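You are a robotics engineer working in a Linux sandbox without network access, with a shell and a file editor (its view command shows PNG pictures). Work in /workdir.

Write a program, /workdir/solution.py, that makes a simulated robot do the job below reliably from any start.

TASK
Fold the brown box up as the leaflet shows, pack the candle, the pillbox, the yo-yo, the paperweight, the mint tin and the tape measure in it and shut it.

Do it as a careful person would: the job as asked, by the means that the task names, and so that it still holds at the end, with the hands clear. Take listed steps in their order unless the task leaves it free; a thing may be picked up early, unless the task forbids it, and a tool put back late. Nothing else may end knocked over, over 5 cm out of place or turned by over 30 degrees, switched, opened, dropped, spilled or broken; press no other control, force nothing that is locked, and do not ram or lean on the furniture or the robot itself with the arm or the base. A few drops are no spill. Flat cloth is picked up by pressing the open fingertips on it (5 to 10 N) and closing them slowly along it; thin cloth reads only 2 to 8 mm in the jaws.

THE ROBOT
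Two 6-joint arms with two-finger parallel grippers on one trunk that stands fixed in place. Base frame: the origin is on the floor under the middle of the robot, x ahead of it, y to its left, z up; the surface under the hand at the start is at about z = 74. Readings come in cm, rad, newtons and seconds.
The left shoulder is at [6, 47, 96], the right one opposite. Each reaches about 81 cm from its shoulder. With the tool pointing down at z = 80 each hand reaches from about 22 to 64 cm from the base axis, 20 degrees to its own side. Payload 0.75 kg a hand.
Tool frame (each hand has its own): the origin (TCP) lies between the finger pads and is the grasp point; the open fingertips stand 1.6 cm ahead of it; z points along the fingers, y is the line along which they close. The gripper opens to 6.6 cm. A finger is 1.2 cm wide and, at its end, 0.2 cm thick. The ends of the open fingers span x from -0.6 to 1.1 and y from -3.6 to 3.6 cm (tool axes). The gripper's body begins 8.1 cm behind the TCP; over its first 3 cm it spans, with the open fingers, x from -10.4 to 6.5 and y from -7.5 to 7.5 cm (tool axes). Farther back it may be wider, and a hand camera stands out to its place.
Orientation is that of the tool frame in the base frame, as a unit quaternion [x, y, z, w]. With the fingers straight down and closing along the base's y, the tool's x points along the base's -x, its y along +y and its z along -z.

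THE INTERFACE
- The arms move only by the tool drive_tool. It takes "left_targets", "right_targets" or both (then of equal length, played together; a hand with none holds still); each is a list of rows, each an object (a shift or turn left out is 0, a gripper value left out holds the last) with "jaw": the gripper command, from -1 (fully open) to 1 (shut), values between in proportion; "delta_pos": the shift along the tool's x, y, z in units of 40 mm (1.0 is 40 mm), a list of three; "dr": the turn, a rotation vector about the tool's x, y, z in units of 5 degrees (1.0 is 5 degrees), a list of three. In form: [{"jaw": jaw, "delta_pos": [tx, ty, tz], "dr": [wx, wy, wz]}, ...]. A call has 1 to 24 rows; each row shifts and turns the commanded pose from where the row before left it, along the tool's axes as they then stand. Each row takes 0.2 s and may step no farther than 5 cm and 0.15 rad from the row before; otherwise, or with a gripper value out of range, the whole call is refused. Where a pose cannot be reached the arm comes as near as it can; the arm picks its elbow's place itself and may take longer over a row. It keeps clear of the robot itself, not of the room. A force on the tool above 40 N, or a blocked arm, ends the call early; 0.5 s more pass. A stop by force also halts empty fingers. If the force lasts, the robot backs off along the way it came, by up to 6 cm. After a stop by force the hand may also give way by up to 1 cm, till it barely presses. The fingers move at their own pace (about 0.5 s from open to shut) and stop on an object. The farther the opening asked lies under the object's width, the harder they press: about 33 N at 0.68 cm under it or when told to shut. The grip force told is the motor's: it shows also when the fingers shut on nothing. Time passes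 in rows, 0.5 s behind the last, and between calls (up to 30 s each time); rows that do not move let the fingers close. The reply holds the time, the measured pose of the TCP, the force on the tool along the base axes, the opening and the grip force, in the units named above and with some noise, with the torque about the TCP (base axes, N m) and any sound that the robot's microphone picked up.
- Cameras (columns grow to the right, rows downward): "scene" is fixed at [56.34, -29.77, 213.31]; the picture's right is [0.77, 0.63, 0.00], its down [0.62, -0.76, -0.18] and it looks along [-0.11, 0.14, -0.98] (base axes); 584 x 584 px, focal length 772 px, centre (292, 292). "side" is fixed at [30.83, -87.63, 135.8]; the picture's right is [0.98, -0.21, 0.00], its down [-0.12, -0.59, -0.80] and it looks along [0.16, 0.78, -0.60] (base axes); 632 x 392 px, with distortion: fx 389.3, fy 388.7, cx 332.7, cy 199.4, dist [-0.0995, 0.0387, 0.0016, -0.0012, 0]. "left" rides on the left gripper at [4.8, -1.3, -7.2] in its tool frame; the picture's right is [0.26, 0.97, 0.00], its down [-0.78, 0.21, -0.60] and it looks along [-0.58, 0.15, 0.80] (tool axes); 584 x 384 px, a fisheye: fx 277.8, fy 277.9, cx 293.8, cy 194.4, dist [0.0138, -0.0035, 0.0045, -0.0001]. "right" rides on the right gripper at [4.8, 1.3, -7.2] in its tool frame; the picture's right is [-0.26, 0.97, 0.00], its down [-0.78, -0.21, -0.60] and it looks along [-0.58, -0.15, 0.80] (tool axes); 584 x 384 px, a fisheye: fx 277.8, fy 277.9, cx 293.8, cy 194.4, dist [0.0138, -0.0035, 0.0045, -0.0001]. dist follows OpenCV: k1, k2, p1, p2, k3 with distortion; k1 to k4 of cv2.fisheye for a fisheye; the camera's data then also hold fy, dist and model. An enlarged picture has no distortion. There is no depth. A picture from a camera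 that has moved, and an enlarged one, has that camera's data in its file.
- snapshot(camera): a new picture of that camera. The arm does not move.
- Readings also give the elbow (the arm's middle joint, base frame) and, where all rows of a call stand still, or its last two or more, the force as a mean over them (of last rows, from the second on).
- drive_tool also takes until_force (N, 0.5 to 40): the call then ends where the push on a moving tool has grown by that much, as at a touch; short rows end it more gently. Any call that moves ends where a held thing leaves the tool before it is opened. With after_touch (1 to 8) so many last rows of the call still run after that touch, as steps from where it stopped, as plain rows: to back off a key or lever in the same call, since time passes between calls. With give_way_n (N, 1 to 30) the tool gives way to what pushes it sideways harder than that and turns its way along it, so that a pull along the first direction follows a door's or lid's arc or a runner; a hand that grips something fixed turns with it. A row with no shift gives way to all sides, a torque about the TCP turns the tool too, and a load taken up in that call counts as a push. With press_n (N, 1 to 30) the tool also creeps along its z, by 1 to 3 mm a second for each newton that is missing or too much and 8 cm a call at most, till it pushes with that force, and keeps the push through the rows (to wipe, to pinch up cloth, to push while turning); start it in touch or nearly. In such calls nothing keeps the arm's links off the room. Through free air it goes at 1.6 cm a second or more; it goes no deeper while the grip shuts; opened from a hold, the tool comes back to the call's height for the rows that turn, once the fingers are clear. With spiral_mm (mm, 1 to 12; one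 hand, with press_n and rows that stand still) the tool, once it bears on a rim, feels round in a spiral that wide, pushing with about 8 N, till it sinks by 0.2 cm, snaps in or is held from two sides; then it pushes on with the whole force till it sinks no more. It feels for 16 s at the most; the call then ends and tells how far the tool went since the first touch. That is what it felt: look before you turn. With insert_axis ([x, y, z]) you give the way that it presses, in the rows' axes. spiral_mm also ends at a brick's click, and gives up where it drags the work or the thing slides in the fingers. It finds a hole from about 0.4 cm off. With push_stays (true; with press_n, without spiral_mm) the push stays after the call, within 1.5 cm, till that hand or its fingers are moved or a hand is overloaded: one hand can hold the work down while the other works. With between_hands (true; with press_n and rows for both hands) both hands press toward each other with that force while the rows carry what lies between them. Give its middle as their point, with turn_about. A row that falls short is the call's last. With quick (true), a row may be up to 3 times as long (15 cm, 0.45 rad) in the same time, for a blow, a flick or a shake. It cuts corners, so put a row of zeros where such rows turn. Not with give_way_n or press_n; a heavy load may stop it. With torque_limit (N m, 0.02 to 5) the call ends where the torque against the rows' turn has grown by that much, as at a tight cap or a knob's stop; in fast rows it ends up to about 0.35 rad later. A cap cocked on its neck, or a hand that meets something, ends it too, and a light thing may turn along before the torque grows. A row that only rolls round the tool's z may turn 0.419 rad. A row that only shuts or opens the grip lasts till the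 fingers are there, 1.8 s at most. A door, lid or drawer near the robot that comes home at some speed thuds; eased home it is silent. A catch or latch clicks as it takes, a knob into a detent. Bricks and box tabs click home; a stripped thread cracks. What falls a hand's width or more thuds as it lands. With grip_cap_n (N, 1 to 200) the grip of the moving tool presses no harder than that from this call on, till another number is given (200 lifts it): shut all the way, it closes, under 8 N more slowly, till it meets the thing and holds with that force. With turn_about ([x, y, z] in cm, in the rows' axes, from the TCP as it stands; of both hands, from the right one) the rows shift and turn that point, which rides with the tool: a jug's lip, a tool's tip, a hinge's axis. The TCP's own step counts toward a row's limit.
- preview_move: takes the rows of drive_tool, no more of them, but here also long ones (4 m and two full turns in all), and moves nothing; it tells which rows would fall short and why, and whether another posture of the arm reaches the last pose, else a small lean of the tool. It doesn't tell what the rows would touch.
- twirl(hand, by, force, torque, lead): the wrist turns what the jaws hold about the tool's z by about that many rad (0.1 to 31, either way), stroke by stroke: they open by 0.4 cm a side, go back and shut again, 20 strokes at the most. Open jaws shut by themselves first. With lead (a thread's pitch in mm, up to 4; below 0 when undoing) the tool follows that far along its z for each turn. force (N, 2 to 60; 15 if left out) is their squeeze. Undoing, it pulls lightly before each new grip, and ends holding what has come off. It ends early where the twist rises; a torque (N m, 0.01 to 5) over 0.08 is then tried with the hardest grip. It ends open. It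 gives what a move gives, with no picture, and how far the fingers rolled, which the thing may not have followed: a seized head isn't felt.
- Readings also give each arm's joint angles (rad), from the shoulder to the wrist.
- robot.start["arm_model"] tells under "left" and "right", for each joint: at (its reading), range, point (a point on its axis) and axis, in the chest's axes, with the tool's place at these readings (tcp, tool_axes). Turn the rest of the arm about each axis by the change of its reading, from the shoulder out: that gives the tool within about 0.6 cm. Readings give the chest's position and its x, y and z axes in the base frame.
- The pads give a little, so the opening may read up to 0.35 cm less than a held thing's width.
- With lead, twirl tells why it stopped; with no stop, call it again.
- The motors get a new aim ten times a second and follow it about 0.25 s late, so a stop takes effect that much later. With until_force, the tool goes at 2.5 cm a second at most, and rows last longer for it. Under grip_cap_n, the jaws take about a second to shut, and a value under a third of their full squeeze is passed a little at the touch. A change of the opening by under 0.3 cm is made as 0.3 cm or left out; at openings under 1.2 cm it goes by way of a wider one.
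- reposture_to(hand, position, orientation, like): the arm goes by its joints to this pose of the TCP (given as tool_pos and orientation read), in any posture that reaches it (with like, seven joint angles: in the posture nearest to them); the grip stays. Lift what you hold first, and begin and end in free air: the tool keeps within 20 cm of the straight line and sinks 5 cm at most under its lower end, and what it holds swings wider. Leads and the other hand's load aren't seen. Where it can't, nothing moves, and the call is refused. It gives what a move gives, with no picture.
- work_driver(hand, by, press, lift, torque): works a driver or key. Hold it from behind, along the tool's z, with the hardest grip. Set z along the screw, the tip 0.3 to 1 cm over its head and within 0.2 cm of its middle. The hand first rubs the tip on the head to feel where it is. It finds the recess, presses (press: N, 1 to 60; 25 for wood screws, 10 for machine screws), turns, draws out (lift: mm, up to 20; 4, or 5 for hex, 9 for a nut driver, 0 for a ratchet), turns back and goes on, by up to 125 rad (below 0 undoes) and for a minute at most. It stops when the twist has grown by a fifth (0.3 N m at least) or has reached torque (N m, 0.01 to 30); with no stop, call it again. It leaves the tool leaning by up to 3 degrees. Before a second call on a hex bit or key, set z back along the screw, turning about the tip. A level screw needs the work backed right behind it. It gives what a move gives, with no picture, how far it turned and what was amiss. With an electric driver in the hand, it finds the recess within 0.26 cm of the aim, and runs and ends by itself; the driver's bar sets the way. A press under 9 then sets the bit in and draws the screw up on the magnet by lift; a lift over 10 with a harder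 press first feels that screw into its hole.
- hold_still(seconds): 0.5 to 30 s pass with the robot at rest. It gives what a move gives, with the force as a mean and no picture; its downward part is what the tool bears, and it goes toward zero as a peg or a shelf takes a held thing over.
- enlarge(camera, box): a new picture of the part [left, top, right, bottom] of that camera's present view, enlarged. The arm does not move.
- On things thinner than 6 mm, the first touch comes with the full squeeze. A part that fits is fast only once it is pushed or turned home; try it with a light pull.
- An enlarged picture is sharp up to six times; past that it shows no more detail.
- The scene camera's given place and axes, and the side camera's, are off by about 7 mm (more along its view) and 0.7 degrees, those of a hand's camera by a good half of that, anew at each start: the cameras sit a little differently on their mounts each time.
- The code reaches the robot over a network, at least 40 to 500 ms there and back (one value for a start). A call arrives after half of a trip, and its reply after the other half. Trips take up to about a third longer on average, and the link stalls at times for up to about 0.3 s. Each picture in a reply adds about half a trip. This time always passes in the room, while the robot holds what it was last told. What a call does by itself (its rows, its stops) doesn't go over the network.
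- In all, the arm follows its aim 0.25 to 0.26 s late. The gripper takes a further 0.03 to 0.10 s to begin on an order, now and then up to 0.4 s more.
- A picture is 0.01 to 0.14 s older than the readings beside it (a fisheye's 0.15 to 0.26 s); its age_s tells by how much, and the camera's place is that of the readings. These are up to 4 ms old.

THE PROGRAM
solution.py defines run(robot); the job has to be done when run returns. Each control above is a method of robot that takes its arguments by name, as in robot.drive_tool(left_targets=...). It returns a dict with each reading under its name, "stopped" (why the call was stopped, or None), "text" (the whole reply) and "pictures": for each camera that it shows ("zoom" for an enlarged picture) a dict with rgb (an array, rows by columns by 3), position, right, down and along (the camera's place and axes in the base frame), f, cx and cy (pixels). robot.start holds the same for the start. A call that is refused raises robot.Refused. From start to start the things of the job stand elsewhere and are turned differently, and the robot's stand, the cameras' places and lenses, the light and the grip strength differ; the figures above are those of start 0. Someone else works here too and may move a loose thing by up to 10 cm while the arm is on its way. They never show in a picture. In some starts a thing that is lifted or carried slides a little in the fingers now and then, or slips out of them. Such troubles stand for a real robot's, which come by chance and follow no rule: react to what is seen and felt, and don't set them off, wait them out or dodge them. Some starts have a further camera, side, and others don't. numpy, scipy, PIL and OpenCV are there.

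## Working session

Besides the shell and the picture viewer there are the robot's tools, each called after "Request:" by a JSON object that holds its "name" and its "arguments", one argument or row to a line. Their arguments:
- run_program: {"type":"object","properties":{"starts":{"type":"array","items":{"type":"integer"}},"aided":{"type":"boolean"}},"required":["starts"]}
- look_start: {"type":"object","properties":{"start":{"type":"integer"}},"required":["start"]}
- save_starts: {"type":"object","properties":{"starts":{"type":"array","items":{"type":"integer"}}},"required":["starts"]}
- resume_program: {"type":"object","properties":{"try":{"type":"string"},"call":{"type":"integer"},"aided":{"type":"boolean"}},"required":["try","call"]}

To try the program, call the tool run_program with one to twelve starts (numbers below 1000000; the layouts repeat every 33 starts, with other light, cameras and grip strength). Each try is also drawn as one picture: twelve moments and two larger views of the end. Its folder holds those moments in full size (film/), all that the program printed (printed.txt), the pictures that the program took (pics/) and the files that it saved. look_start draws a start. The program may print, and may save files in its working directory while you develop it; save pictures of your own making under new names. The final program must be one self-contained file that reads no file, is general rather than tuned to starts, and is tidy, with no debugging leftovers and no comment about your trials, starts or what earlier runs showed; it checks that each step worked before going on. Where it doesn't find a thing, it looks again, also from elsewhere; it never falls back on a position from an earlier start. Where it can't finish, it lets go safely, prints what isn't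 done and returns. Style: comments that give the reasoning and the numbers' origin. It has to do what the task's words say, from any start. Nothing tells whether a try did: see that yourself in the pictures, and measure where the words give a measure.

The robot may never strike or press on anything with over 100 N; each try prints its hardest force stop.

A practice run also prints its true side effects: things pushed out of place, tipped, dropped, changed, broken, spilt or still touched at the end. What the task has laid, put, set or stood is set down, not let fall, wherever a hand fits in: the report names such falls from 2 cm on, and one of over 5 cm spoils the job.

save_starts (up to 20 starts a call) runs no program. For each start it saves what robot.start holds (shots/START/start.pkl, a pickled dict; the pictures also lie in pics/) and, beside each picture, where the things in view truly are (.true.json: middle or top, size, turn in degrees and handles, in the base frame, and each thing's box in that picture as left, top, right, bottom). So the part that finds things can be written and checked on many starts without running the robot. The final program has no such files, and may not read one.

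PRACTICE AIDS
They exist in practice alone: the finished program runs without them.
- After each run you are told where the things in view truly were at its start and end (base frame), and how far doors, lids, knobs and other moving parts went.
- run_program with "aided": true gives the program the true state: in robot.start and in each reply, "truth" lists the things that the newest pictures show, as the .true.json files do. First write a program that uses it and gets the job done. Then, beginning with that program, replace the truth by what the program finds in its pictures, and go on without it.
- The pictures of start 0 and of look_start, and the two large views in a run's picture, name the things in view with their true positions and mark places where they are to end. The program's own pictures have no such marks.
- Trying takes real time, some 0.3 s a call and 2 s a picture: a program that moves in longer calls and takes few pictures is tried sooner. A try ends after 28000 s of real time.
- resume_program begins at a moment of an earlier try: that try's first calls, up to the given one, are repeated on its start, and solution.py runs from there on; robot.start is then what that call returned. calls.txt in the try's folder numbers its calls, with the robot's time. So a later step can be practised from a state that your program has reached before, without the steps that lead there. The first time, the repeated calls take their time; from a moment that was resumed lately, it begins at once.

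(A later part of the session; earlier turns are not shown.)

Request:
{"name": "run_program", "arguments": {
  "starts": [189,190,191,192,193,194,195,196,197,198,199,200]
}}

```text
start 189: the program ran to its end; ended at 1905 s after 1064 calls; force stops 1, the hardest at 40 N; side effects: none; picture: runs/122_start189/film.png
truly, at the start (base frame, cm): brown box middle [43.9, -7.4, 74.1], turned -171.0 degrees; candle middle [68.0, 20.6, 76.2], turned 90.0 degrees; brown box inside top [44.0, -7.6, 74.3], turned -171.0 degrees; pillbox middle [68.0, 29.6, 75.8], turned 90.0 degrees; yo-yo middle [59.0, 20.6, 76.2], turned 90.0 degrees; paperweight middle [59.0, 29.6, 75.9], turned 90.0 degrees; mint tin middle [50.0, 20.6, 75.7], turned 90.0 degrees; tape measure middle [50.3, 29.6, 75.7], turned 90.0 degrees; brown box right side middle [31.7, -9.5, 74.1], turned to 0.0 degrees (shut 90.0, open 0.0); brown box right front ear middle [29.9, 1.6, 74.1], turned to -0.0 degrees (shut 90.0, open 0.0); brown box front wall middle [42.2, 3.3, 74.1], turned to -0.0 degrees (shut 90.0, open 0.0); brown box wall top middle [41.7, 5.9, 74.1], turned to -0.0 degrees (shut 90.0, open 0.0); brown box inner wall middle [41.3, 8.4, 74.1], turned to 0.0 degrees (shut 90.0, open 0.0); brown box right back ear middle [33.5, -20.2, 74.1], turned to 0.0 degrees (shut 90.0, open 0.0); brown box back wall middle [45.7, -18.2, 74.1], turned to -0.0 degrees (shut 90.0, open 0.0); brown box left side middle [56.2, -5.4, 74.1], turned to 0.0 degrees (shut 90.0, open 0.0)
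truly, at the end (base frame, cm): brown box middle [40.9, -9.0, 74.1], turned -176.0 degrees; candle middle [34.9, -12.5, 75.6], turned 48.0 degrees; brown box inside top [40.9, -9.1, 74.3], turned -176.0 degrees; pillbox middle [34.2, -6.5, 75.2], turned 92.0 degrees; yo-yo middle [40.8, -12.9, 75.6], turned -11.0 degrees; paperweight middle [40.0, -6.1, 75.3], turned 64.0 degrees; mint tin middle [46.5, -11.7, 75.1], turned 93.0 degrees; tape measure middle [46.1, -5.7, 75.2], turned 90.0 degrees; brown box right back ear middle [33.8, -17.7, 76.4], turned to 90.5 degrees (shut 90.0, open 0.0); brown box back wall middle [41.5, -17.7, 76.4], turned to 87.4 degrees (shut 90.0, open 0.0); brown box left back ear middle [49.0, -16.7, 76.4], turned to 90.4 degrees (shut 90.0, open 0.0); brown box lid middle [40.9, -9.7, 78.5], turned to 93.8 degrees (shut 90.0, open 0.0); brown box right lid wing middle [31.3, -10.0, 76.7], turned to 93.3 degrees (shut 90.0, open 0.0); brown box right side middle [30.7, -9.6, 76.4], turned to 89.5 degrees (shut 90.0, open 0.0); brown box right front ear middle [33.0, -1.1, 76.4], turned to 89.6 degrees (shut 90.0, open 0.0); brown box wall top middle [40.3, -0.6, 78.7], turned to 80.6 degrees (shut 90.0, open 0.0)
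truly, parts that move: brown box right side turns from 90 (shut) to 0 (open) degrees: 0 at the start, 0 to 147.2 on the way, 89.5 at the end; brown box right front ear turns from 90 (shut) to 0 (open) degrees: -0 at the start, -29.5 to 128.2 on the way, 89.6 at the end; brown box front wall turns from 90 (shut) to 0 (open) degrees: -0 at the start, -0.3 to 90.7 on the way, 89.4 at the end; brown box wall top turns from 90 (shut) to 0 (open) degrees: -0 at the start, -0.1 to 98 on the way, 80.6 at the end; brown box inner wall turns from 90 (shut) to 0 (open) degrees: 0 at the start, -0.6 to 109.8 on the way, 98.4 at the end; brown box right back ear turns from 90 (shut) to 0 (open) degrees: 0 at the start, -29.4 to 172 on the way, 90.5 at the end; brown box back wall turns from 90 (shut) to 0 (open) degrees: -0 at the start, -0.7 to 90.7 on the way, 87.4 at the end; brown box left side turns from 90 (shut) to 0 (open) degrees: 0 at the start, 0 to 152.8 on the way, 89.5 at the end

start 190: the program ran to its end; ended at 2686 s after 1511 calls; force stops 2, the hardest at 40 N; side effects: none; picture: runs/122_start190/film.png
truly, at the start (base frame, cm): brown box middle [42.5, -14.9, 74.1], turned 162.0 degrees; candle middle [30.8, 26.1, 76.2], turned -91.0 degrees; brown box inside top [42.5, -15.0, 74.3], turned 162.0 degrees; pillbox middle [30.6, 17.1, 75.8], turned -91.0 degrees; yo-yo middle [39.8, 26.0, 76.2], turned -91.0 degrees; paperweight middle [39.6, 17.0, 75.9], turned -91.0 degrees; mint tin middle [48.8, 25.9, 75.7], turned -91.0 degrees; tape measure middle [48.4, 16.9, 75.7], turned -91.0 degrees; brown box right front ear middle [34.1, -0.5, 74.1], turned to -0.0 degrees (shut 90.0, open 0.0); brown box right side middle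 [30.7, -11.1, 74.1], turned to 0.0 degrees (shut 90.0, open 0.0); brown box front wall middle [45.9, -4.5, 74.1], turned to -0.0 degrees (shut 90.0, open 0.0); blue kit board middle [39.7, 21.5, 74.4], turned -91.0 degrees; brown box wall top middle [46.7, -2.0, 74.1], turned to -0.0 degrees (shut 90.0, open 0.0); brown box inner wall middle [47.4, 0.4, 74.1], turned to 0.0 degrees (shut 90.0, open 0.0); brown box right back ear middle [27.4, -21.4, 74.1], turned to 0.0 degrees (shut 90.0, open 0.0); brown box back wall middle [39.2, -25.3, 74.1], turned to -0.0 degrees (shut 90.0, open 0.0)
truly, at the end (base frame, cm): brown box middle [37.0, -10.7, 74.1], turned -176.0 degrees; candle middle [31.2, -14.3, 75.6], turned -86.0 degrees; brown box inside top [37.0, -10.9, 74.3], turned -176.0 degrees; pillbox middle [30.1, -8.2, 75.2], turned -87.0 degrees; yo-yo middle [36.5, -14.5, 75.6], turned -88.0 degrees; paperweight middle [35.9, -8.0, 75.3], turned -116.0 degrees; mint tin middle [43.1, -13.5, 75.1], turned -87.0 degrees; tape measure middle [41.5, -7.4, 75.2], turned -86.0 degrees; brown box back wall middle [37.6, -19.4, 76.4], turned to 87.2 degrees (shut 90.0, open 0.0); brown box right back ear middle [30.0, -19.6, 76.4], turned to 89.4 degrees (shut 90.0, open 0.0); blue kit board middle [39.7, 21.5, 74.4], turned -91.0 degrees; brown box left back ear middle [45.2, -18.4, 76.4], turned to 89.4 degrees (shut 90.0, open 0.0); brown box lid middle [37.0, -11.4, 78.6], turned to 93.3 degrees (shut 90.0, open 0.0); brown box right lid wing middle [27.4, -11.8, 76.8], turned to 93.5 degrees (shut 90.0, open 0.0); brown box right side middle [26.9, -11.4, 76.4], turned to 90.9 degrees (shut 90.0, open 0.0); brown box left lid wing middle [46.6, -10.4, 76.8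], turned to 93.5 degrees (shut 90.0, open 0.0)
truly, parts that move: brown box right front ear turns from 90 (shut) to 0 (open) degrees: -0 at the start, -28.1 to 132.8 on the way, 89.6 at the end; brown box right side turns from 90 (shut) to 0 (open) degrees: 0 at the start, 0 to 146.5 on the way, 90.9 at the end; brown box front wall turns from 90 (shut) to 0 (open) degrees: -0 at the start, -0.1 to 91 on the way, 89.4 at the end; brown box wall top turns from 90 (shut) to 0 (open) degrees: -0 at the start, -0.1 to 97.8 on the way, 80.9 at the end; brown box inner wall turns from 90 (shut) to 0 (open) degrees: 0 at the start, -1.2 to 108.7 on the way, 98 at the end; brown box right back ear turns from 90 (shut) to 0 (open) degrees: 0 at the start, -28.1 to 172 on the way, 89.4 at the end; brown box back wall turns from 90 (shut) to 0 (open) degrees: -0 at the start, -1 to 90.7 on the way, 87.2 at the end; brown box left lid wing turns from 90 (shut) to 0 (open) degrees: 0 at the start, 0 to 172 on the way, 93.5 at the end

start 191: the program ran to its end; ended at 1858 s after 1086 calls; force stops 0; side effects: none; picture: runs/122_start191/film.png
truly, at the start (base frame, cm): brown box middle [47.2, -15.0, 74.1], turned 175.0 degrees; candle middle [48.1, 28.7, 76.2], turned 179.0 degrees; brown box inside top [47.2, -15.2, 74.3], turned 175.0 degrees; pillbox middle [39.1, 28.9, 75.8], turned 179.0 degrees; yo-yo middle [47.9, 19.7, 76.2], turned 179.0 degrees; paperweight middle [38.9, 19.9, 75.9], turned 179.0 degrees; mint tin middle [47.7, 10.7, 75.7], turned 179.0 degrees; tape measure middle [38.7, 11.2, 75.7], turned 179.0 degrees; brown box right front ear middle [35.8, -2.8, 74.1], turned to -0.0 degrees (shut 90.0, open 0.0); brown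 box right side middle [34.8, -13.9, 74.1], turned to 0.0 degrees (shut 90.0, open 0.0); blue kit board middle [43.4, 19.8, 74.4], turned 179.0 degrees; brown box front wall middle [48.2, -4.1, 74.1], turned to -0.0 degrees (shut 90.0, open 0.0); brown box wall top middle [48.4, -1.5, 74.1], turned to -0.0 degrees (shut 90.0, open 0.0); brown box inner wall middle [48.6, 1.0, 74.1], turned to 0.0 degrees (shut 90.0, open 0.0); brown box right back ear middle [33.9, -24.7, 74.1], turned to 0.0 degrees (shut 90.0, open 0.0); brown box back wall middle [46.2, -25.9, 74.1], turned to -0.0 degrees (shut 90.0, open 0.0)
truly, at the end (base frame, cm): brown box middle [40.4, -9.1, 74.1], turned -176.0 degrees; candle middle [34.6, -12.6, 75.6], turned 153.0 degrees; brown box inside top [40.4, -9.3, 74.3], turned -176.0 degrees; pillbox middle [33.8, -6.5, 75.2], turned 167.0 degrees; yo-yo middle [40.3, -13.1, 75.6], turned 166.0 degrees; paperweight middle [39.5, -6.3, 75.3], turned -177.0 degrees; mint tin middle [46.5, -12.1, 75.1], turned 94.0 degrees; tape measure middle [46.1, -6.1, 75.2], turned 137.0 degrees; brown box right back ear middle [33.4, -17.9, 76.4], turned to 90.1 degrees (shut 90.0, open 0.0); brown box back wall middle [41.0, -17.9, 76.4], turned to 87.8 degrees (shut 90.0, open 0.0); blue kit board middle [43.4, 19.8, 74.4], turned 179.0 degrees; brown box left back ear middle [48.6, -17.0, 76.4], turned to 90.0 degrees (shut 90.0, open 0.0); brown box lid middle [40.5, -9.8, 78.4], turned to 94.2 degrees (shut 90.0, open 0.0); brown box right lid wing middle [30.8, -10.2, 76.6], turned to 91.8 degrees (shut 90.0, open 0.0); brown box right side middle [30.3, -9.8, 76.4], turned to 89.5 degrees (shut 90.0, open 0.0); brown box wall top middle [39.9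, -0.8, 78.7], turned to 89.2 degrees (shut 90.0, open 0.0)
truly, parts that move: brown box right front ear turns from 90 (shut) to 0 (open) degrees: -0 at the start, -27.9 to 131.1 on the way, 89.6 at the end; brown box right side turns from 90 (shut) to 0 (open) degrees: 0 at the start, 0 to 146.7 on the way, 89.5 at the end; brown box front wall turns from 90 (shut) to 0 (open) degrees: -0 at the start, -0.1 to 91.8 on the way, 89.3 at the end; brown box wall top turns from 90 (shut) to 0 (open) degrees: -0 at the start, -0 to 98.1 on the way, 89.2 at the end; brown box inner wall turns from 90 (shut) to 0 (open) degrees: 0 at the start, 0 to 103.6 on the way, 89.8 at the end; brown box right back ear turns from 90 (shut) to 0 (open) degrees: 0 at the start, -27.9 to 172 on the way, 90.1 at the end; brown box back wall turns from 90 (shut) to 0 (open) degrees: -0 at the start, -1.5 to 90.8 on the way, 87.8 at the end; brown box lid turns from 90 (shut) to 0 (open) degrees: 0 at the start, -1.9 to 94.2 on the way, 94.2 at the end

start 192: the program ran to its end; ended at 869 s after 555 calls; force stops 2, the hardest at 40 N; side effects: none; picture: runs/122_start192/film.png
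truly, at the start (base frame, cm): brown box middle [44.0, -3.3, 74.1], turned 167.0 degrees; candle middle [36.2, 35.7, 76.2], turned -98.0 degrees; brown box inside top [44.0, -3.4, 74.3], turned 167.0 degrees; pillbox middle [35.0, 26.8, 75.8], turned -98.0 degrees; yo-yo middle [45.1, 34.5, 76.2], turned -98.0 degrees; paperweight middle [43.9, 25.6, 75.9], turned -98.0 degrees; mint tin middle [54.1, 33.2, 75.7], turned -98.0 degrees; tape measure middle [52.6, 24.4, 75.7], turned -98.0 degrees; brown box right side middle [32.0, -0.5, 74.1], turned to 0.0 degrees (shut 90.0, open 0.0); brown box right front ear middle [34.5, 10.4, 74.1], turned to -0.0 degrees (shut 90.0, open 0.0); brown box right back ear middle [29.5, -11.0, 74.1], turned to 0.0 degrees (shut 90.0, open 0.0); blue kit board middle [44.5, 30.0, 74.4], turned -98.0 degrees; brown box front wall middle [46.5, 7.4, 74.1], turned to -0.0 degrees (shut 90.0, open 0.0); brown box wall top middle [47.1, 9.9, 74.1], turned to -0.0 degrees (shut 90.0, open 0.0); brown box inner wall middle [47.7, 12.4, 74.1], turned to 0.0 degrees (shut 90.0, open 0.0); brown box back wall middle [41.6, -13.9, 74.1], turned to -0.0 degrees (shut 90.0, open 0.0)
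truly, at the end (base frame, cm): brown box middle [45.3, -11.4, 74.2], turned 170.0 degrees; candle middle [36.2, 35.7, 76.2], turned -98.0 degrees; brown box inside top [45.3, -11.6, 74.3], turned 170.0 degrees; pillbox middle [35.0, 26.8, 75.8], turned -98.0 degrees; yo-yo middle [45.1, 34.5, 76.2], turned -98.0 degrees; paperweight middle [43.9, 25.6, 75.9], turned -98.0 degrees; mint tin middle [54.1, 33.2, 75.7], turned -98.0 degrees; tape measure middle [52.6, 24.4, 75.7], turned -98.0 degrees; brown box lid flap middle [39.9, -42.2, 74.1], turned to 0.0 degrees (shut 90.0, open 0.0); brown box lid middle [41.6, -32.4, 74.2], turned to -0.1 degrees (shut 90.0, open 0.0); brown box right lid wing middle [30.3, -30.7, 74.2], turned to 0.0 degrees (shut 90.0, open 0.0); brown box left lid wing middle [52.8, -34.7, 74.2], turned to 0.0 degrees (shut 90.0, open 0.0); blue kit board middle [44.5, 30.0, 74.4], turned -98.0 degrees; brown box back wall middle [43.4, -22.2, 74.2], turned to 0.1 degrees (shut 90.0, open 0.0); brown box right back ear middle [31.2, -20.0, 74.5], turned to -0.0 degrees (shut 90.0, open 0.0); brown box left back ear middle [55.6, -24.2, 74.2], turned to 0.1 degrees (shut 90.0, open 0.0)
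truly, parts that move: brown box right side turns from 90 (shut) to 0 (open) degrees: 0 at the start, 0 to 23.9 on the way, 7.8 at the end; brown box right front ear turns from 90 (shut) to 0 (open) degrees: -0 at the start, -0.1 to -0 on the way, -0.1 at the end; brown box right back ear turns from 90 (shut) to 0 (open) degrees: 0 at the start, 0 to 0 on the way, -0 at the end; brown box front wall turns from 90 (shut) to 0 (open) degrees: -0 at the start, -0 to 0.4 on the way, 0.3 at the end; brown box wall top turns from 90 (shut) to 0 (open) degrees: -0 at the start, -0.1 to -0 on the way, -0.1 at the end; brown box inner wall turns from 90 (shut) to 0 (open) degrees: 0 at the start, 0 to 0 on the way, -0 at the end; brown box back wall turns from 90 (shut) to 0 (open) degrees: -0 at the start, -0 to 0.1 on the way, 0.1 at the end; brown box lid turns from 90 (shut) to 0 (open) degrees: 0 at the start, -0.1 to 0 on the way, -0.1 at the end

start 193: the program ran to its end; ended at 2348 s after 1221 calls; force stops 0; side effects: none; picture: runs/122_start193/film.png
truly, at the start (base frame, cm): brown box middle [43.4, -14.1, 74.1], turned -169.0 degrees; candle middle [34.4, 22.3, 76.2], turned -86.0 degrees; brown box inside top [43.4, -14.3, 74.3], turned -169.0 degrees; pillbox middle [35.0, 13.3, 75.8], turned -86.0 degrees; yo-yo middle [43.3, 23.0, 76.2], turned -86.0 degrees; paperweight middle [44.0, 14.0, 75.9], turned -86.0 degrees; mint tin middle [52.3, 23.6, 75.7], turned -86.0 degrees; tape measure middle [52.7, 14.6, 75.7], turned -86.0 degrees; brown box right front ear middle [29.1, -5.5, 74.1], turned to -0.0 degrees (shut 90.0, open 0.0); brown box front wall middle [41.3, -3.4, 74.1], turned to -0.0 degrees (shut 90.0, open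 0.0); brown box right side middle [31.2, -16.5, 74.1], turned to 0.0 degrees (shut 90.0, open 0.0); brown box wall top middle [40.8, -0.9, 74.1], turned to -0.0 degrees (shut 90.0, open 0.0); brown box inner wall middle [40.4, 1.6, 74.1], turned to 0.0 degrees (shut 90.0, open 0.0); brown box right back ear middle [33.3, -27.2, 74.1], turned to 0.0 degrees (shut 90.0, open 0.0); brown box back wall middle [45.5, -24.9, 74.1], turned to -0.0 degrees (shut 90.0, open 0.0); brown box left front ear middle [53.5, -0.8, 74.1], turned to -0.0 degrees (shut 90.0, open 0.0)
truly, at the end (base frame, cm): brown box middle [39.0, -11.0, 74.1], turned -173.0 degrees; candle middle [33.1, -14.8, 75.6], turned -34.0 degrees; brown box inside top [39.0, -11.2, 74.3], turned -173.0 degrees; pillbox middle [32.5, -8.8, 75.2], turned -124.0 degrees; yo-yo middle [38.5, -15.0, 75.6], turned -34.0 degrees; paperweight middle [38.0, -8.4, 75.3], turned -174.0 degrees; mint tin middle [45.0, -13.3, 75.1], turned -83.0 degrees; tape measure middle [43.3, -7.4, 75.2], turned -75.0 degrees; brown box right back ear middle [32.5, -20.3, 76.4], turned to 89.7 degrees (shut 90.0, open 0.0); brown box back wall middle [40.1, -19.7, 76.4], turned to 87.3 degrees (shut 90.0, open 0.0); blue kit board middle [43.7, 18.5, 74.4], turned -86.0 degrees; brown box lid middle [39.1, -11.7, 78.5], turned to 93.5 degrees (shut 90.0, open 0.0); brown box left back ear middle [47.6, -18.3, 76.4], turned to 90.0 degrees (shut 90.0, open 0.0); brown box right lid wing middle [29.5, -12.7, 76.8], turned to 92.2 degrees (shut 90.0, open 0.0); brown box right side middle [28.9, -12.3, 76.4], turned to 90.7 degrees (shut 90.0, open 0.0); brown box left lid wing middle [48.5, -10.3, 76.8], turned to 96.2 degrees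 (shut 90.0, open 0.0)
truly, parts that move: brown box right front ear turns from 90 (shut) to 0 (open) degrees: -0 at the start, -27.3 to 129.2 on the way, 89.6 at the end; brown box front wall turns from 90 (shut) to 0 (open) degrees: -0 at the start, -0.1 to 90.7 on the way, 89.4 at the end; brown box right side turns from 90 (shut) to 0 (open) degrees: 0 at the start, 0 to 145.7 on the way, 90.7 at the end; brown box wall top turns from 90 (shut) to 0 (open) degrees: -0 at the start, -0 to 98.4 on the way, 83.7 at the end; brown box inner wall turns from 90 (shut) to 0 (open) degrees: 0 at the start, -0.4 to 108.4 on the way, 95.3 at the end; brown box right back ear turns from 90 (shut) to 0 (open) degrees: 0 at the start, -27.3 to 172 on the way, 89.7 at the end; brown box back wall turns from 90 (shut) to 0 (open) degrees: -0 at the start, -0.5 to 90.7 on the way, 87.3 at the end; brown box left front ear turns from 90 (shut) to 0 (open) degrees: -0 at the start, -15.7 to 121.3 on the way, 89.7 at the end

start 194: the program ran to its end; ended at 2476 s after 1156 calls; force stops 0; side effects: none; picture: runs/122_start194/film.png
truly, at the start (base frame, cm): brown box middle [47.7, -18.3, 74.1], turned 169.0 degrees; candle middle [33.9, 17.0, 76.2], turned -87.0 degrees; brown box inside top [47.7, -18.4, 74.3], turned 169.0 degrees; pillbox middle [34.4, 8.1, 75.8], turned -87.0 degrees; yo-yo middle [42.9, 17.5, 76.2], turned -87.0 degrees; paperweight middle [43.4, 8.5, 75.9], turned -87.0 degrees; mint tin middle [51.9, 18.0, 75.7], turned -87.0 degrees; tape measure middle [52.1, 9.0, 75.7], turned -87.0 degrees; blue kit board middle [43.1, 13.0, 74.4], turned -87.0 degrees; brown box right front ear middle [37.6, -5.0, 74.1], turned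 to -0.0 degrees (shut 90.0, open 0.0); brown box right side middle [35.5, -16.0, 74.1], turned to 0.0 degrees (shut 90.0, open 0.0); brown box right back ear middle [33.6, -26.7, 74.1], turned to 0.0 degrees (shut 90.0, open 0.0); brown box inner wall middle [50.7, -2.5, 74.1], turned to 0.0 degrees (shut 90.0, open 0.0); brown box front wall middle [49.7, -7.5, 74.1], turned to -0.0 degrees (shut 90.0, open 0.0); brown box wall top middle [50.2, -5.0, 74.1], turned to -0.0 degrees (shut 90.0, open 0.0); brown box back wall middle [45.7, -29.0, 74.1], turned to -0.0 degrees (shut 90.0, open 0.0)
truly, at the end (base frame, cm): brown box middle [35.3, -12.8, 74.1], turned -180.0 degrees; candle middle [29.2, -16.1, 75.6], turned -131.0 degrees; brown box inside top [35.3, -12.9, 74.3], turned -180.0 degrees; pillbox middle [28.9, -9.7, 75.2], turned -145.0 degrees; yo-yo middle [34.9, -16.7, 75.6], turned -88.0 degrees; paperweight middle [34.5, -9.9, 75.3], turned -180.0 degrees; mint tin middle [41.0, -15.9, 75.1], turned -89.0 degrees; tape measure middle [40.4, -9.6, 75.2], turned -132.0 degrees; brown box back wall middle [35.3, -21.5, 76.4], turned to 87.4 degrees (shut 90.0, open 0.0); brown box right back ear middle [27.7, -21.1, 76.4], turned to 89.6 degrees (shut 90.0, open 0.0); brown box left back ear middle [42.9, -21.1, 76.4], turned to 89.7 degrees (shut 90.0, open 0.0); brown box lid middle [35.3, -13.5, 78.3], turned to 94.9 degrees (shut 90.0, open 0.0); brown box right lid wing middle [25.5, -13.3, 76.6], turned to 88.6 degrees (shut 90.0, open 0.0); brown box right side middle [25.1, -12.8, 76.4], turned to 90.9 degrees (shut 90.0, open 0.0); blue kit board middle [43.1, 13.0, 74.4], turned -87.0 degrees; brown box left lid wing middle [44.9, -13.2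, 76.6], turned to 90.4 degrees (shut 90.0, open 0.0)
truly, parts that move: brown box right front ear turns from 90 (shut) to 0 (open) degrees: -0 at the start, -24.4 to 127.6 on the way, 89.6 at the end; brown box right side turns from 90 (shut) to 0 (open) degrees: 0 at the start, 0 to 144.7 on the way, 90.9 at the end; brown box right back ear turns from 90 (shut) to 0 (open) degrees: 0 at the start, -24.3 to 172 on the way, 89.6 at the end; brown box inner wall turns from 90 (shut) to 0 (open) degrees: 0 at the start, -0.1 to 108.4 on the way, 98.3 at the end; brown box front wall turns from 90 (shut) to 0 (open) degrees: -0 at the start, -0.1 to 91.8 on the way, 89.4 at the end; brown box wall top turns from 90 (shut) to 0 (open) degrees: -0 at the start, -0 to 97.5 on the way, 80.6 at the end; brown box back wall turns from 90 (shut) to 0 (open) degrees: -0 at the start, -1.1 to 90.8 on the way, 87.4 at the end; brown box lid turns from 90 (shut) to 0 (open) degrees: 0 at the start, -1.2 to 94.9 on the way, 94.9 at the end

start 195: the program ran to its end; ended at 2294 s after 1306 calls; force stops 3, the hardest at 40 N; side effects: none; picture: runs/122_start195/film.png
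truly, at the start (base frame, cm): brown box middle [35.0, -14.8, 74.1], turned 147.0 degrees; candle middle [51.2, 12.1, 76.2], turned 90.0 degrees; brown box inside top [34.9, -15.0, 74.3], turned 147.0 degrees; pillbox middle [51.2, 21.1, 75.8], turned 90.0 degrees; yo-yo middle [42.2, 12.1, 76.2], turned 90.0 degrees; paperweight middle [42.2, 21.1, 75.9], turned 90.0 degrees; mint tin middle [33.2, 12.1, 75.7], turned 90.0 degrees; tape measure middle [33.4, 21.1, 75.7], turned 90.0 degrees; brown box front wall middle [41.0, -5.7, 74.1], turned to -0.0 degrees (shut 90.0, open 0.0); blue kit board middle [42.2, 16.6, 74.4], turned 90.0 degrees; brown box right side middle [24.7, -8.0, 74.1], turned to 0.0 degrees (shut 90.0, open 0.0); brown box wall top middle [42.5, -3.5, 74.1], turned to -0.0 degrees (shut 90.0, open 0.0); brown box right front ear middle [30.8, 1.3, 74.1], turned to 0.0 degrees (shut 90.0, open 0.0); brown box inner wall middle [43.9, -1.4, 74.1], turned to -0.0 degrees (shut 90.0, open 0.0); brown box back wall middle [29.0, -23.9, 74.1], turned to -0.0 degrees (shut 90.0, open 0.0); brown box left side middle [45.4, -21.6, 74.1], turned to 0.0 degrees (shut 90.0, open 0.0)
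truly, at the end (base frame, cm): brown box middle [38.8, -11.8, 74.1], turned -176.0 degrees; candle middle [33.0, -15.4, 75.6], turned 94.0 degrees; brown box inside top [38.8, -12.0, 74.3], turned -176.0 degrees; pillbox middle [31.9, -9.3, 75.2], turned 93.0 degrees; yo-yo middle [38.9, -15.6, 75.6], turned 48.0 degrees; paperweight middle [37.1, -9.0, 75.3], turned 124.0 degrees; mint tin middle [44.7, -14.4, 75.1], turned 93.0 degrees; tape measure middle [44.5, -8.2, 75.2], turned 94.0 degrees; blue kit board middle [42.4, 17.4, 74.4], turned 90.0 degrees; brown box back wall middle [39.5, -20.6, 76.4], turned to 87.1 degrees (shut 90.0, open 0.0); brown box right back ear middle [31.8, -20.7, 76.4], turned to 89.5 degrees (shut 90.0, open 0.0); brown box left back ear middle [47.0, -19.5, 76.4], turned to 89.8 degrees (shut 90.0, open 0.0); brown box lid middle [38.8, -12.5, 78.9], turned to 91.4 degrees (shut 90.0, open 0.0); brown box right lid wing middle [29.3, -12.9, 77.1], turned to 95.7 degrees (shut 90.0, open 0.0); brown box right side middle [28.7, -12.6, 76.4], turned to 89.9 degrees (shut 90.0, open 0.0); brown box wall top middle [38.2, -3.5, 78.7], turned to 80.6 degrees (shut 90.0, open 0.0)
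truly, parts that move: brown box front wall turns from 90 (shut) to 0 (open) degrees: -0 at the start, -0.3 to 90.7 on the way, 89.4 at the end; brown box right side turns from 90 (shut) to 0 (open) degrees: 0 at the start, 0 to 142.9 on the way, 89.9 at the end; brown box wall top turns from 90 (shut) to 0 (open) degrees: -0 at the start, -0.1 to 98.4 on the way, 80.6 at the end; brown box right front ear turns from 90 (shut) to 0 (open) degrees: 0 at the start, -18.4 to 123.3 on the way, 89.6 at the end; brown box inner wall turns from 90 (shut) to 0 (open) degrees: -0 at the start, -0.2 to 108.8 on the way, 98.4 at the end; brown box back wall turns from 90 (shut) to 0 (open) degrees: -0 at the start, -1.3 to 90.7 on the way, 87.1 at the end; brown box left side turns from 90 (shut) to 0 (open) degrees: 0 at the start, 0 to 141.4 on the way, 89.5 at the end; brown box left lid wing turns from 90 (shut) to 0 (open) degrees: 0 at the start, 0 to 164.2 on the way, 91.3 at the end

start 196: the program ran to its end; ended at 2159 s after 1178 calls; force stops 0; side effects: none; picture: runs/122_start196/film.png
truly, at the start (base frame, cm): brown box middle [47.0, -8.6, 74.1], turned -160.0 degrees; candle middle [39.7, 28.4, 76.2], turned -91.0 degrees; brown box inside top [47.1, -8.7, 74.3], turned -160.0 degrees; pillbox middle [39.5, 19.4, 75.8], turned -91.0 degrees; yo-yo middle [48.7, 28.2, 76.2], turned -91.0 degrees; paperweight middle [48.5, 19.2, 75.9], turned -91.0 degrees; mint tin middle [57.7, 28.1, 75.7], turned -91.0 degrees; tape measure middle [57.2, 19.1, 75.7], turned -91.0 degrees; brown box right front ear middle [31.6, -2.2, 74.1], turned to -0.0 degrees (shut 90.0, open 0.0); blue kit board middle [48.6, 23.7, 74.4], turned -91.0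 degrees; brown box right side middle [35.3, -12.7, 74.1], turned to 0.0 degrees (shut 90.0, open 0.0); brown box front wall middle [43.4, 1.7, 74.1], turned to -0.0 degrees (shut 90.0, open 0.0); brown box wall top middle [42.5, 4.2, 74.1], turned to -0.0 degrees (shut 90.0, open 0.0); brown box inner wall middle [41.6, 6.6, 74.1], turned to 0.0 degrees (shut 90.0, open 0.0); brown box right back ear middle [39.0, -22.9, 74.1], turned to 0.0 degrees (shut 90.0, open 0.0); brown box back wall middle [50.7, -18.9, 74.1], turned to -0.0 degrees (shut 90.0, open 0.0)
truly, at the end (base frame, cm): brown box middle [40.9, -8.7, 74.1], turned -176.0 degrees; candle middle [34.8, -12.2, 75.6], turned -103.0 degrees; brown box inside top [40.9, -8.9, 74.3], turned -176.0 degrees; pillbox middle [34.6, -6.0, 75.2], turned -103.0 degrees; yo-yo middle [40.4, -12.5, 75.6], turned -57.0 degrees; paperweight middle [40.0, -5.8, 75.3], turned -116.0 degrees; mint tin middle [46.6, -11.6, 75.1], turned -85.0 degrees; tape measure middle [46.1, -5.5, 75.2], turned -101.0 degrees; brown box right back ear middle [33.9, -17.6, 76.4], turned to 89.3 degrees (shut 90.0, open 0.0); brown box back wall middle [41.6, -17.5, 76.4], turned to 87.0 degrees (shut 90.0, open 0.0); brown box right lid wing middle [31.5, -9.8, 77.2], turned to 96.9 degrees (shut 90.0, open 0.0); brown box lid middle [41.0, -9.5, 79.0], turned to 90.7 degrees (shut 90.0, open 0.0); brown box left back ear middle [49.1, -16.5, 76.4], turned to 89.3 degrees (shut 90.0, open 0.0); blue kit board middle [48.6, 23.7, 74.4], turned -91.0 degrees; brown box right side middle [30.8, -9.5, 76.4], turned to 89.5 degrees (shut 90.0, open 0.0); brown box right front ear middle [33.0, -1.0, 76.4], turned to 89.6 degrees (shut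 90.0, open 0.0)
truly, parts that move: brown box right front ear turns from 90 (shut) to 0 (open) degrees: -0 at the start, -34.7 to 129.4 on the way, 89.6 at the end; brown box right side turns from 90 (shut) to 0 (open) degrees: 0 at the start, 0 to 148.1 on the way, 89.5 at the end; brown box front wall turns from 90 (shut) to 0 (open) degrees: -0 at the start, -0.1 to 90.7 on the way, 89.4 at the end; brown box wall top turns from 90 (shut) to 0 (open) degrees: -0 at the start, -0.2 to 98.3 on the way, 81.1 at the end; brown box inner wall turns from 90 (shut) to 0 (open) degrees: 0 at the start, -0.7 to 109.6 on the way, 97.9 at the end; brown box right back ear turns from 90 (shut) to 0 (open) degrees: 0 at the start, -34.6 to 172 on the way, 89.3 at the end; brown box back wall turns from 90 (shut) to 0 (open) degrees: -0 at the start, -0.9 to 90.7 on the way, 87 at the end; brown box right lid wing turns from 90 (shut) to 0 (open) degrees: 0 at the start, 0 to 172 on the way, 96.9 at the end

start 197: the program ran to its end; ended at 2055 s after 1183 calls; force stops 1, the hardest at 40 N; side effects: none; picture: runs/122_start197/film.png
truly, at the start (base frame, cm): brown box middle [40.2, -3.3, 74.1], turned 168.0 degrees; candle middle [30.2, 22.5, 76.2], turned -8.0 degrees; brown box inside top [40.2, -3.5, 74.3], turned 168.0 degrees; pillbox middle [39.1, 21.3, 75.8], turned -8.0 degrees; yo-yo middle [31.4, 31.4, 76.2], turned -8.0 degrees; paperweight middle [40.4, 30.2, 75.9], turned -8.0 degrees; mint tin middle [32.7, 40.3, 75.7], turned -8.0 degrees; tape measure middle [41.6, 38.8, 75.7], turned -8.0 degrees; brown box right side middle [28.1, -0.8, 74.1], turned to 0.0 degrees (shut 90.0, open 0.0); blue kit board middle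 [35.9, 30.8, 74.4], turned -8.0 degrees; brown box right front ear middle [30.4, 10.2, 74.1], turned to -0.0 degrees (shut 90.0, open 0.0); brown box right back ear middle [25.8, -11.4, 74.1], turned to 0.0 degrees (shut 90.0, open 0.0); brown box front wall middle [42.5, 7.4, 74.1], turned to -0.0 degrees (shut 90.0, open 0.0); brown box wall top middle [43.0, 9.9, 74.1], turned to -0.0 degrees (shut 90.0, open 0.0); brown box back wall middle [38.0, -14.0, 74.1], turned to -0.0 degrees (shut 90.0, open 0.0); brown box inner wall middle [43.5, 12.4, 74.1], turned to 0.0 degrees (shut 90.0, open 0.0)
truly, at the end (base frame, cm): brown box middle [38.5, -11.3, 74.1], turned -173.0 degrees; candle middle [32.9, -14.9, 75.6], turned -105.0 degrees; brown box inside top [38.6, -11.5, 74.3], turned -173.0 degrees; pillbox middle [31.6, -8.7, 75.2], turned -2.0 degrees; yo-yo middle [38.2, -15.0, 75.6], turned -17.0 degrees; paperweight middle [37.8, -8.3, 75.3], turned 7.0 degrees; mint tin middle [44.8, -13.9, 75.1], turned -82.0 degrees; tape measure middle [43.7, -7.9, 75.2], turned -48.0 degrees; brown box right back ear middle [31.9, -20.5, 76.4], turned to 89.6 degrees (shut 90.0, open 0.0); brown box back wall middle [39.5, -20.0, 76.4], turned to 87.4 degrees (shut 90.0, open 0.0); blue kit board middle [35.9, 30.8, 74.4], turned -8.0 degrees; brown box lid middle [38.6, -12.0, 78.3], turned to 94.9 degrees (shut 90.0, open 0.0); brown box left back ear middle [47.1, -18.7, 76.4], turned to 89.4 degrees (shut 90.0, open 0.0); brown box right lid wing middle [28.9, -12.9, 76.6], turned to 89.3 degrees (shut 90.0, open 0.0); brown box right side middle [28.5, -12.5, 76.4], turned to 89.9 degrees (shut 90.0, open 0.0); brown box left lid wing middle [48.1, -10.7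, 76.6], turned to 95.5 degrees (shut 90.0, open 0.0)
truly, parts that move: brown box right side turns from 90 (shut) to 0 (open) degrees: 0 at the start, 0 to 145.4 on the way, 89.9 at the end; brown box right front ear turns from 90 (shut) to 0 (open) degrees: -0 at the start, -25.5 to 128.7 on the way, 89.6 at the end; brown box right back ear turns from 90 (shut) to 0 (open) degrees: 0 at the start, -25.5 to 172 on the way, 89.6 at the end; brown box front wall turns from 90 (shut) to 0 (open) degrees: -0 at the start, -0.1 to 90.7 on the way, 89.4 at the end; brown box wall top turns from 90 (shut) to 0 (open) degrees: -0 at the start, -0 to 98.3 on the way, 82.4 at the end; brown box back wall turns from 90 (shut) to 0 (open) degrees: -0 at the start, -1.2 to 90.8 on the way, 87.4 at the end; brown box inner wall turns from 90 (shut) to 0 (open) degrees: 0 at the start, -0.9 to 109 on the way, 96.6 at the end; brown box lid turns from 90 (shut) to 0 (open) degrees: 0 at the start, -1 to 95 on the way, 94.9 at the end

start 198: the program ran to its end; ended at 2139 s after 1115 calls; force stops 0; side effects: none; picture: runs/122_start198/film.png
truly, at the start (base frame, cm): brown box middle [41.5, -15.1, 74.1], turned -172.0 degrees; candle middle [34.2, 22.2, 76.2], turned -90.0 degrees; brown box inside top [41.5, -15.3, 74.3], turned -172.0 degrees; pillbox middle [34.2, 13.2, 75.8], turned -90.0 degrees; yo-yo middle [43.2, 22.2, 76.2], turned -90.0 degrees; paperweight middle [43.2, 13.2, 75.9], turned -90.0 degrees; mint tin middle [52.2, 22.1, 75.7], turned -90.0 degrees; tape measure middle [51.9, 13.1, 75.7], turned -90.0 degrees; brown box front wall middle [40.0, -4.3, 74.1], turned to -0.0 degrees (shut 90.0, open 0.0); brown box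 wall top middle [39.7, -1.7, 74.1], turned to -0.0 degrees (shut 90.0, open 0.0); brown box right front ear middle [27.7, -5.7, 74.1], turned to -0.0 degrees (shut 90.0, open 0.0); brown box inner wall middle [39.3, 0.8, 74.1], turned to 0.0 degrees (shut 90.0, open 0.0); blue kit board middle [43.2, 17.7, 74.4], turned -90.0 degrees; brown box right side middle [29.1, -16.8, 74.1], turned to 0.0 degrees (shut 90.0, open 0.0); brown box left front ear middle [52.3, -2.4, 74.1], turned to -0.0 degrees (shut 90.0, open 0.0); brown box left side middle [53.8, -13.5, 74.1], turned to 0.0 degrees (shut 90.0, open 0.0)
truly, at the end (base frame, cm): brown box middle [37.2, -11.1, 74.1], turned -175.0 degrees; candle middle [31.2, -15.1, 75.6], turned -10.0 degrees; brown box inside top [37.2, -11.2, 74.3], turned -175.0 degrees; pillbox middle [31.1, -9.0, 75.2], turned -131.0 degrees; yo-yo middle [37.2, -15.0, 75.6], turned -83.0 degrees; paperweight middle [36.1, -8.4, 75.3], turned -55.0 degrees; mint tin middle [42.7, -13.9, 75.1], turned -86.0 degrees; tape measure middle [42.1, -7.9, 75.2], turned -85.0 degrees; brown box back wall middle [37.9, -19.8, 76.4], turned to 87.4 degrees (shut 90.0, open 0.0); brown box right back ear middle [30.3, -20.0, 76.4], turned to 89.4 degrees (shut 90.0, open 0.0); brown box left back ear middle [45.4, -18.8, 76.4], turned to 89.7 degrees (shut 90.0, open 0.0); blue kit board middle [43.2, 17.7, 74.4], turned -90.0 degrees; brown box lid middle [37.2, -11.8, 78.3], turned to 94.9 degrees (shut 90.0, open 0.0); brown box right lid wing middle [27.6, -12.3, 76.6], turned to 92.9 degrees (shut 90.0, open 0.0); brown box right side middle [27.1, -11.9, 76.4], turned to 90.4 degrees (shut 90.0, open 0.0); brown box left lid wing middle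 [46.7, -10.8, 76.6], turned to 95.8 degrees (shut 90.0, open 0.0)
truly, parts that move: brown box front wall turns from 90 (shut) to 0 (open) degrees: -0 at the start, -0.1 to 90.7 on the way, 89.4 at the end; brown box wall top turns from 90 (shut) to 0 (open) degrees: -0 at the start, -0.1 to 98.5 on the way, 80.7 at the end; brown box right front ear turns from 90 (shut) to 0 (open) degrees: -0 at the start, -27.9 to 134.2 on the way, 89.6 at the end; brown box inner wall turns from 90 (shut) to 0 (open) degrees: 0 at the start, -0.9 to 109.2 on the way, 98.3 at the end; brown box right side turns from 90 (shut) to 0 (open) degrees: 0 at the start, 0 to 146.8 on the way, 90.4 at the end; brown box left front ear turns from 90 (shut) to 0 (open) degrees: -0 at the start, -14 to 121.5 on the way, 89.6 at the end; brown box left side turns from 90 (shut) to 0 (open) degrees: 0 at the start, 0 to 143.1 on the way, 89.6 at the end; brown box lid flap turns from 90 (shut) to 0 (open) degrees: 0 at the start, 0 to 134.3 on the way, 84.8 at the end

start 199: the program ran to its end; ended at 1954 s after 1035 calls; force stops 1, the hardest at 40 N; side effects: none; picture: runs/122_start199/film.png
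truly, at the start (base frame, cm): brown box middle [44.0, -12.8, 74.1], turned 177.0 degrees; candle middle [52.3, 16.7, 76.2], turned 95.0 degrees; brown box inside top [43.9, -13.0, 74.3], turned 177.0 degrees; pillbox middle [51.5, 25.7, 75.8], turned 95.0 degrees; yo-yo middle [43.3, 15.9, 76.2], turned 95.0 degrees; paperweight middle [42.5, 24.9, 75.9], turned 95.0 degrees; mint tin middle [34.3, 15.1, 75.7], turned 95.0 degrees; tape measure middle [33.8, 24.1, 75.7], turned 95.0 degrees; brown box right side middle [31.6, -12.1, 74.1], turned to 0.0 degrees (shut 90.0, open 0.0); brown box right front ear middle [32.2, -0.9, 74.1], turned to -0.0 degrees (shut 90.0, open 0.0); brown box right back ear middle [31.0, -22.9, 74.1], turned to 0.0 degrees (shut 90.0, open 0.0); blue kit board middle [42.9, 20.4, 74.4], turned 95.0 degrees; brown box front wall middle [44.6, -1.9, 74.1], turned to -0.0 degrees (shut 90.0, open 0.0); brown box wall top middle [44.7, 0.7, 74.1], turned to -0.0 degrees (shut 90.0, open 0.0); brown box inner wall middle [44.9, 3.2, 74.1], turned to 0.0 degrees (shut 90.0, open 0.0); brown box back wall middle [43.3, -23.7, 74.1], turned to -0.0 degrees (shut 90.0, open 0.0)
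truly, at the end (base frame, cm): brown box middle [36.3, -10.6, 74.1], turned -172.0 degrees; candle middle [30.6, -14.5, 75.6], turned 59.0 degrees; brown box inside top [36.3, -10.8, 74.3], turned -172.0 degrees; pillbox middle [29.0, -8.6, 75.2], turned 89.0 degrees; yo-yo middle [36.3, -14.7, 75.6], turned 89.0 degrees; paperweight middle [34.9, -7.9, 75.3], turned 68.0 degrees; mint tin middle [42.3, -13.0, 75.1], turned 99.0 degrees; tape measure middle [41.4, -7.0, 75.2], turned 87.0 degrees; brown box right back ear middle [29.9, -20.0, 76.4], turned to 89.9 degrees (shut 90.0, open 0.0); brown box back wall middle [37.5, -19.3, 76.4], turned to 87.4 degrees (shut 90.0, open 0.0); blue kit board middle [42.9, 20.4, 74.4], turned 95.0 degrees; brown box left back ear middle [45.0, -17.8, 76.4], turned to 90.1 degrees (shut 90.0, open 0.0); brown box lid middle [36.4, -11.3, 78.5], turned to 94.0 degrees (shut 90.0, open 0.0); brown box right lid wing middle [26.9, -12.5, 76.7], turned to 95.0 degrees (shut 90.0, open 0.0); brown box right side middle [26.2, -12.1, 76.4], turned to 89.5 degrees (shut 90.0, open 0.0); brown box left lid wing middle [45.9, -9.7, 76.7], turned to 92.1 degrees (shut 90.0, open 0.0)
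truly, parts that move: brown box right side turns from 90 (shut) to 0 (open) degrees: 0 at the start, 0 to 145.7 on the way, 89.5 at the end; brown box right front ear turns from 90 (shut) to 0 (open) degrees: -0 at the start, -26.3 to 130.2 on the way, 89.6 at the end; brown box right back ear turns from 90 (shut) to 0 (open) degrees: 0 at the start, -26.3 to 172 on the way, 89.9 at the end; brown box front wall turns from 90 (shut) to 0 (open) degrees: -0 at the start, -0.3 to 94.2 on the way, 89.4 at the end; brown box wall top turns from 90 (shut) to 0 (open) degrees: -0 at the start, -0.1 to 97.5 on the way, 80.6 at the end; brown box inner wall turns from 90 (shut) to 0 (open) degrees: 0 at the start, -0.1 to 109.5 on the way, 98.3 at the end; brown box back wall turns from 90 (shut) to 0 (open) degrees: -0 at the start, -0.4 to 90.7 on the way, 87.4 at the end; brown box lid flap turns from 90 (shut) to 0 (open) degrees: 0 at the start, 0 to 132 on the way, 85.7 at the end

start 200: the program ran to its end; ended at 1789 s after 991 calls; force stops 1, the hardest at 40 N; side effects: none; picture: runs/122_start200/film.png
truly, at the start (base frame, cm): brown box middle [44.5, -8.4, 74.1], turned 170.0 degrees; candle middle [66.8, 22.5, 76.2], turned 96.0 degrees; brown box inside top [44.4, -8.6, 74.3], turned 170.0 degrees; pillbox middle [65.9, 31.4, 75.8], turned 96.0 degrees; yo-yo middle [57.9, 21.5, 76.2], turned 96.0 degrees; paperweight middle [56.9, 30.5, 75.9], turned 96.0 degrees; mint tin middle [48.9, 20.6, 75.7], turned 96.0 degrees; tape measure middle [48.2, 29.5, 75.7], turned 96.0 degrees; brown box right side middle [32.2, -6.3, 74.1], turned to 0.0 degrees (shut 90.0, open 0.0); brown box right front ear middle [34.1, 4.7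, 74.1], turned to -0.0 degrees (shut 90.0, open 0.0); brown box right back ear middle [30.5, -17.1, 74.1], turned to 0.0 degrees (shut 90.0, open 0.0); brown box front wall middle [46.3, 2.4, 74.1], turned to -0.0 degrees (shut 90.0, open 0.0); brown box wall top middle [46.7, 4.9, 74.1], turned to -0.0 degrees (shut 90.0, open 0.0); brown box inner wall middle [47.1, 7.4, 74.1], turned to 0.0 degrees (shut 90.0, open 0.0); brown box back wall middle [42.7, -19.2, 74.1], turned to -0.0 degrees (shut 90.0, open 0.0); blue kit board middle [57.4, 26.0, 74.4], turned 96.0 degrees
truly, at the end (base frame, cm): brown box middle [37.1, -11.2, 74.1], turned -176.0 degrees; candle middle [30.9, -15.0, 75.6], turned 101.0 degrees; brown box inside top [37.1, -11.4, 74.3], turned -176.0 degrees; pillbox middle [30.7, -8.6, 75.2], turned 100.0 degrees; yo-yo middle [36.6, -15.2, 75.6], turned 101.0 degrees; paperweight middle [36.2, -8.5, 75.3], turned 65.0 degrees; mint tin middle [43.1, -14.1, 75.1], turned 94.0 degrees; tape measure middle [42.6, -8.1, 75.2], turned 101.0 degrees; brown box right back ear middle [30.2, -20.1, 76.4], turned to 89.4 degrees (shut 90.0, open 0.0); brown box back wall middle [37.8, -20.0, 76.4], turned to 87.1 degrees (shut 90.0, open 0.0); brown box left back ear middle [45.3, -19.0, 76.4], turned to 89.3 degrees (shut 90.0, open 0.0); brown box lid middle [37.2, -12.0, 78.9], turned to 91.4 degrees (shut 90.0, open 0.0); brown box right lid wing middle [27.5, -12.3, 77.1], turned to 92.0 degrees (shut 90.0, open 0.0); brown box right side middle [27.0, -12.0, 76.4], turned to 90.3 degrees (shut 90.0, open 0.0); brown box left lid wing middle [46.8, -10.9, 77.1], turned to 90.9 degrees (shut 90.0, open 0.0); brown box left side middle [47.3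, -10.5, 76.4], turned to 89.4 degrees (shut 90.0, open 0.0)
truly, parts that move: brown box right side turns from 90 (shut) to 0 (open) degrees: 0 at the start, 0 to 145.7 on the way, 90.3 at the end; brown box right front ear turns from 90 (shut) to 0 (open) degrees: -0 at the start, -27.2 to 129.9 on the way, 89.6 at the end; brown box right back ear turns from 90 (shut) to 0 (open) degrees: 0 at the start, -27.2 to 172 on the way, 89.4 at the end; brown box front wall turns from 90 (shut) to 0 (open) degrees: -0 at the start, -0.1 to 90.7 on the way, 89.4 at the end; brown box wall top turns from 90 (shut) to 0 (open) degrees: -0 at the start, -0 to 98.1 on the way, 80.9 at the end; brown box inner wall turns from 90 (shut) to 0 (open) degrees: 0 at the start, -0.7 to 109.1 on the way, 98 at the end; brown box back wall turns from 90 (shut) to 0 (open) degrees: -0 at the start, -0.7 to 90.7 on the way, 87.1 at the end; brown box lid turns from 90 (shut) to 0 (open) degrees: 0 at the start, -0.9 to 93.5 on the way, 91.4 at the end
```

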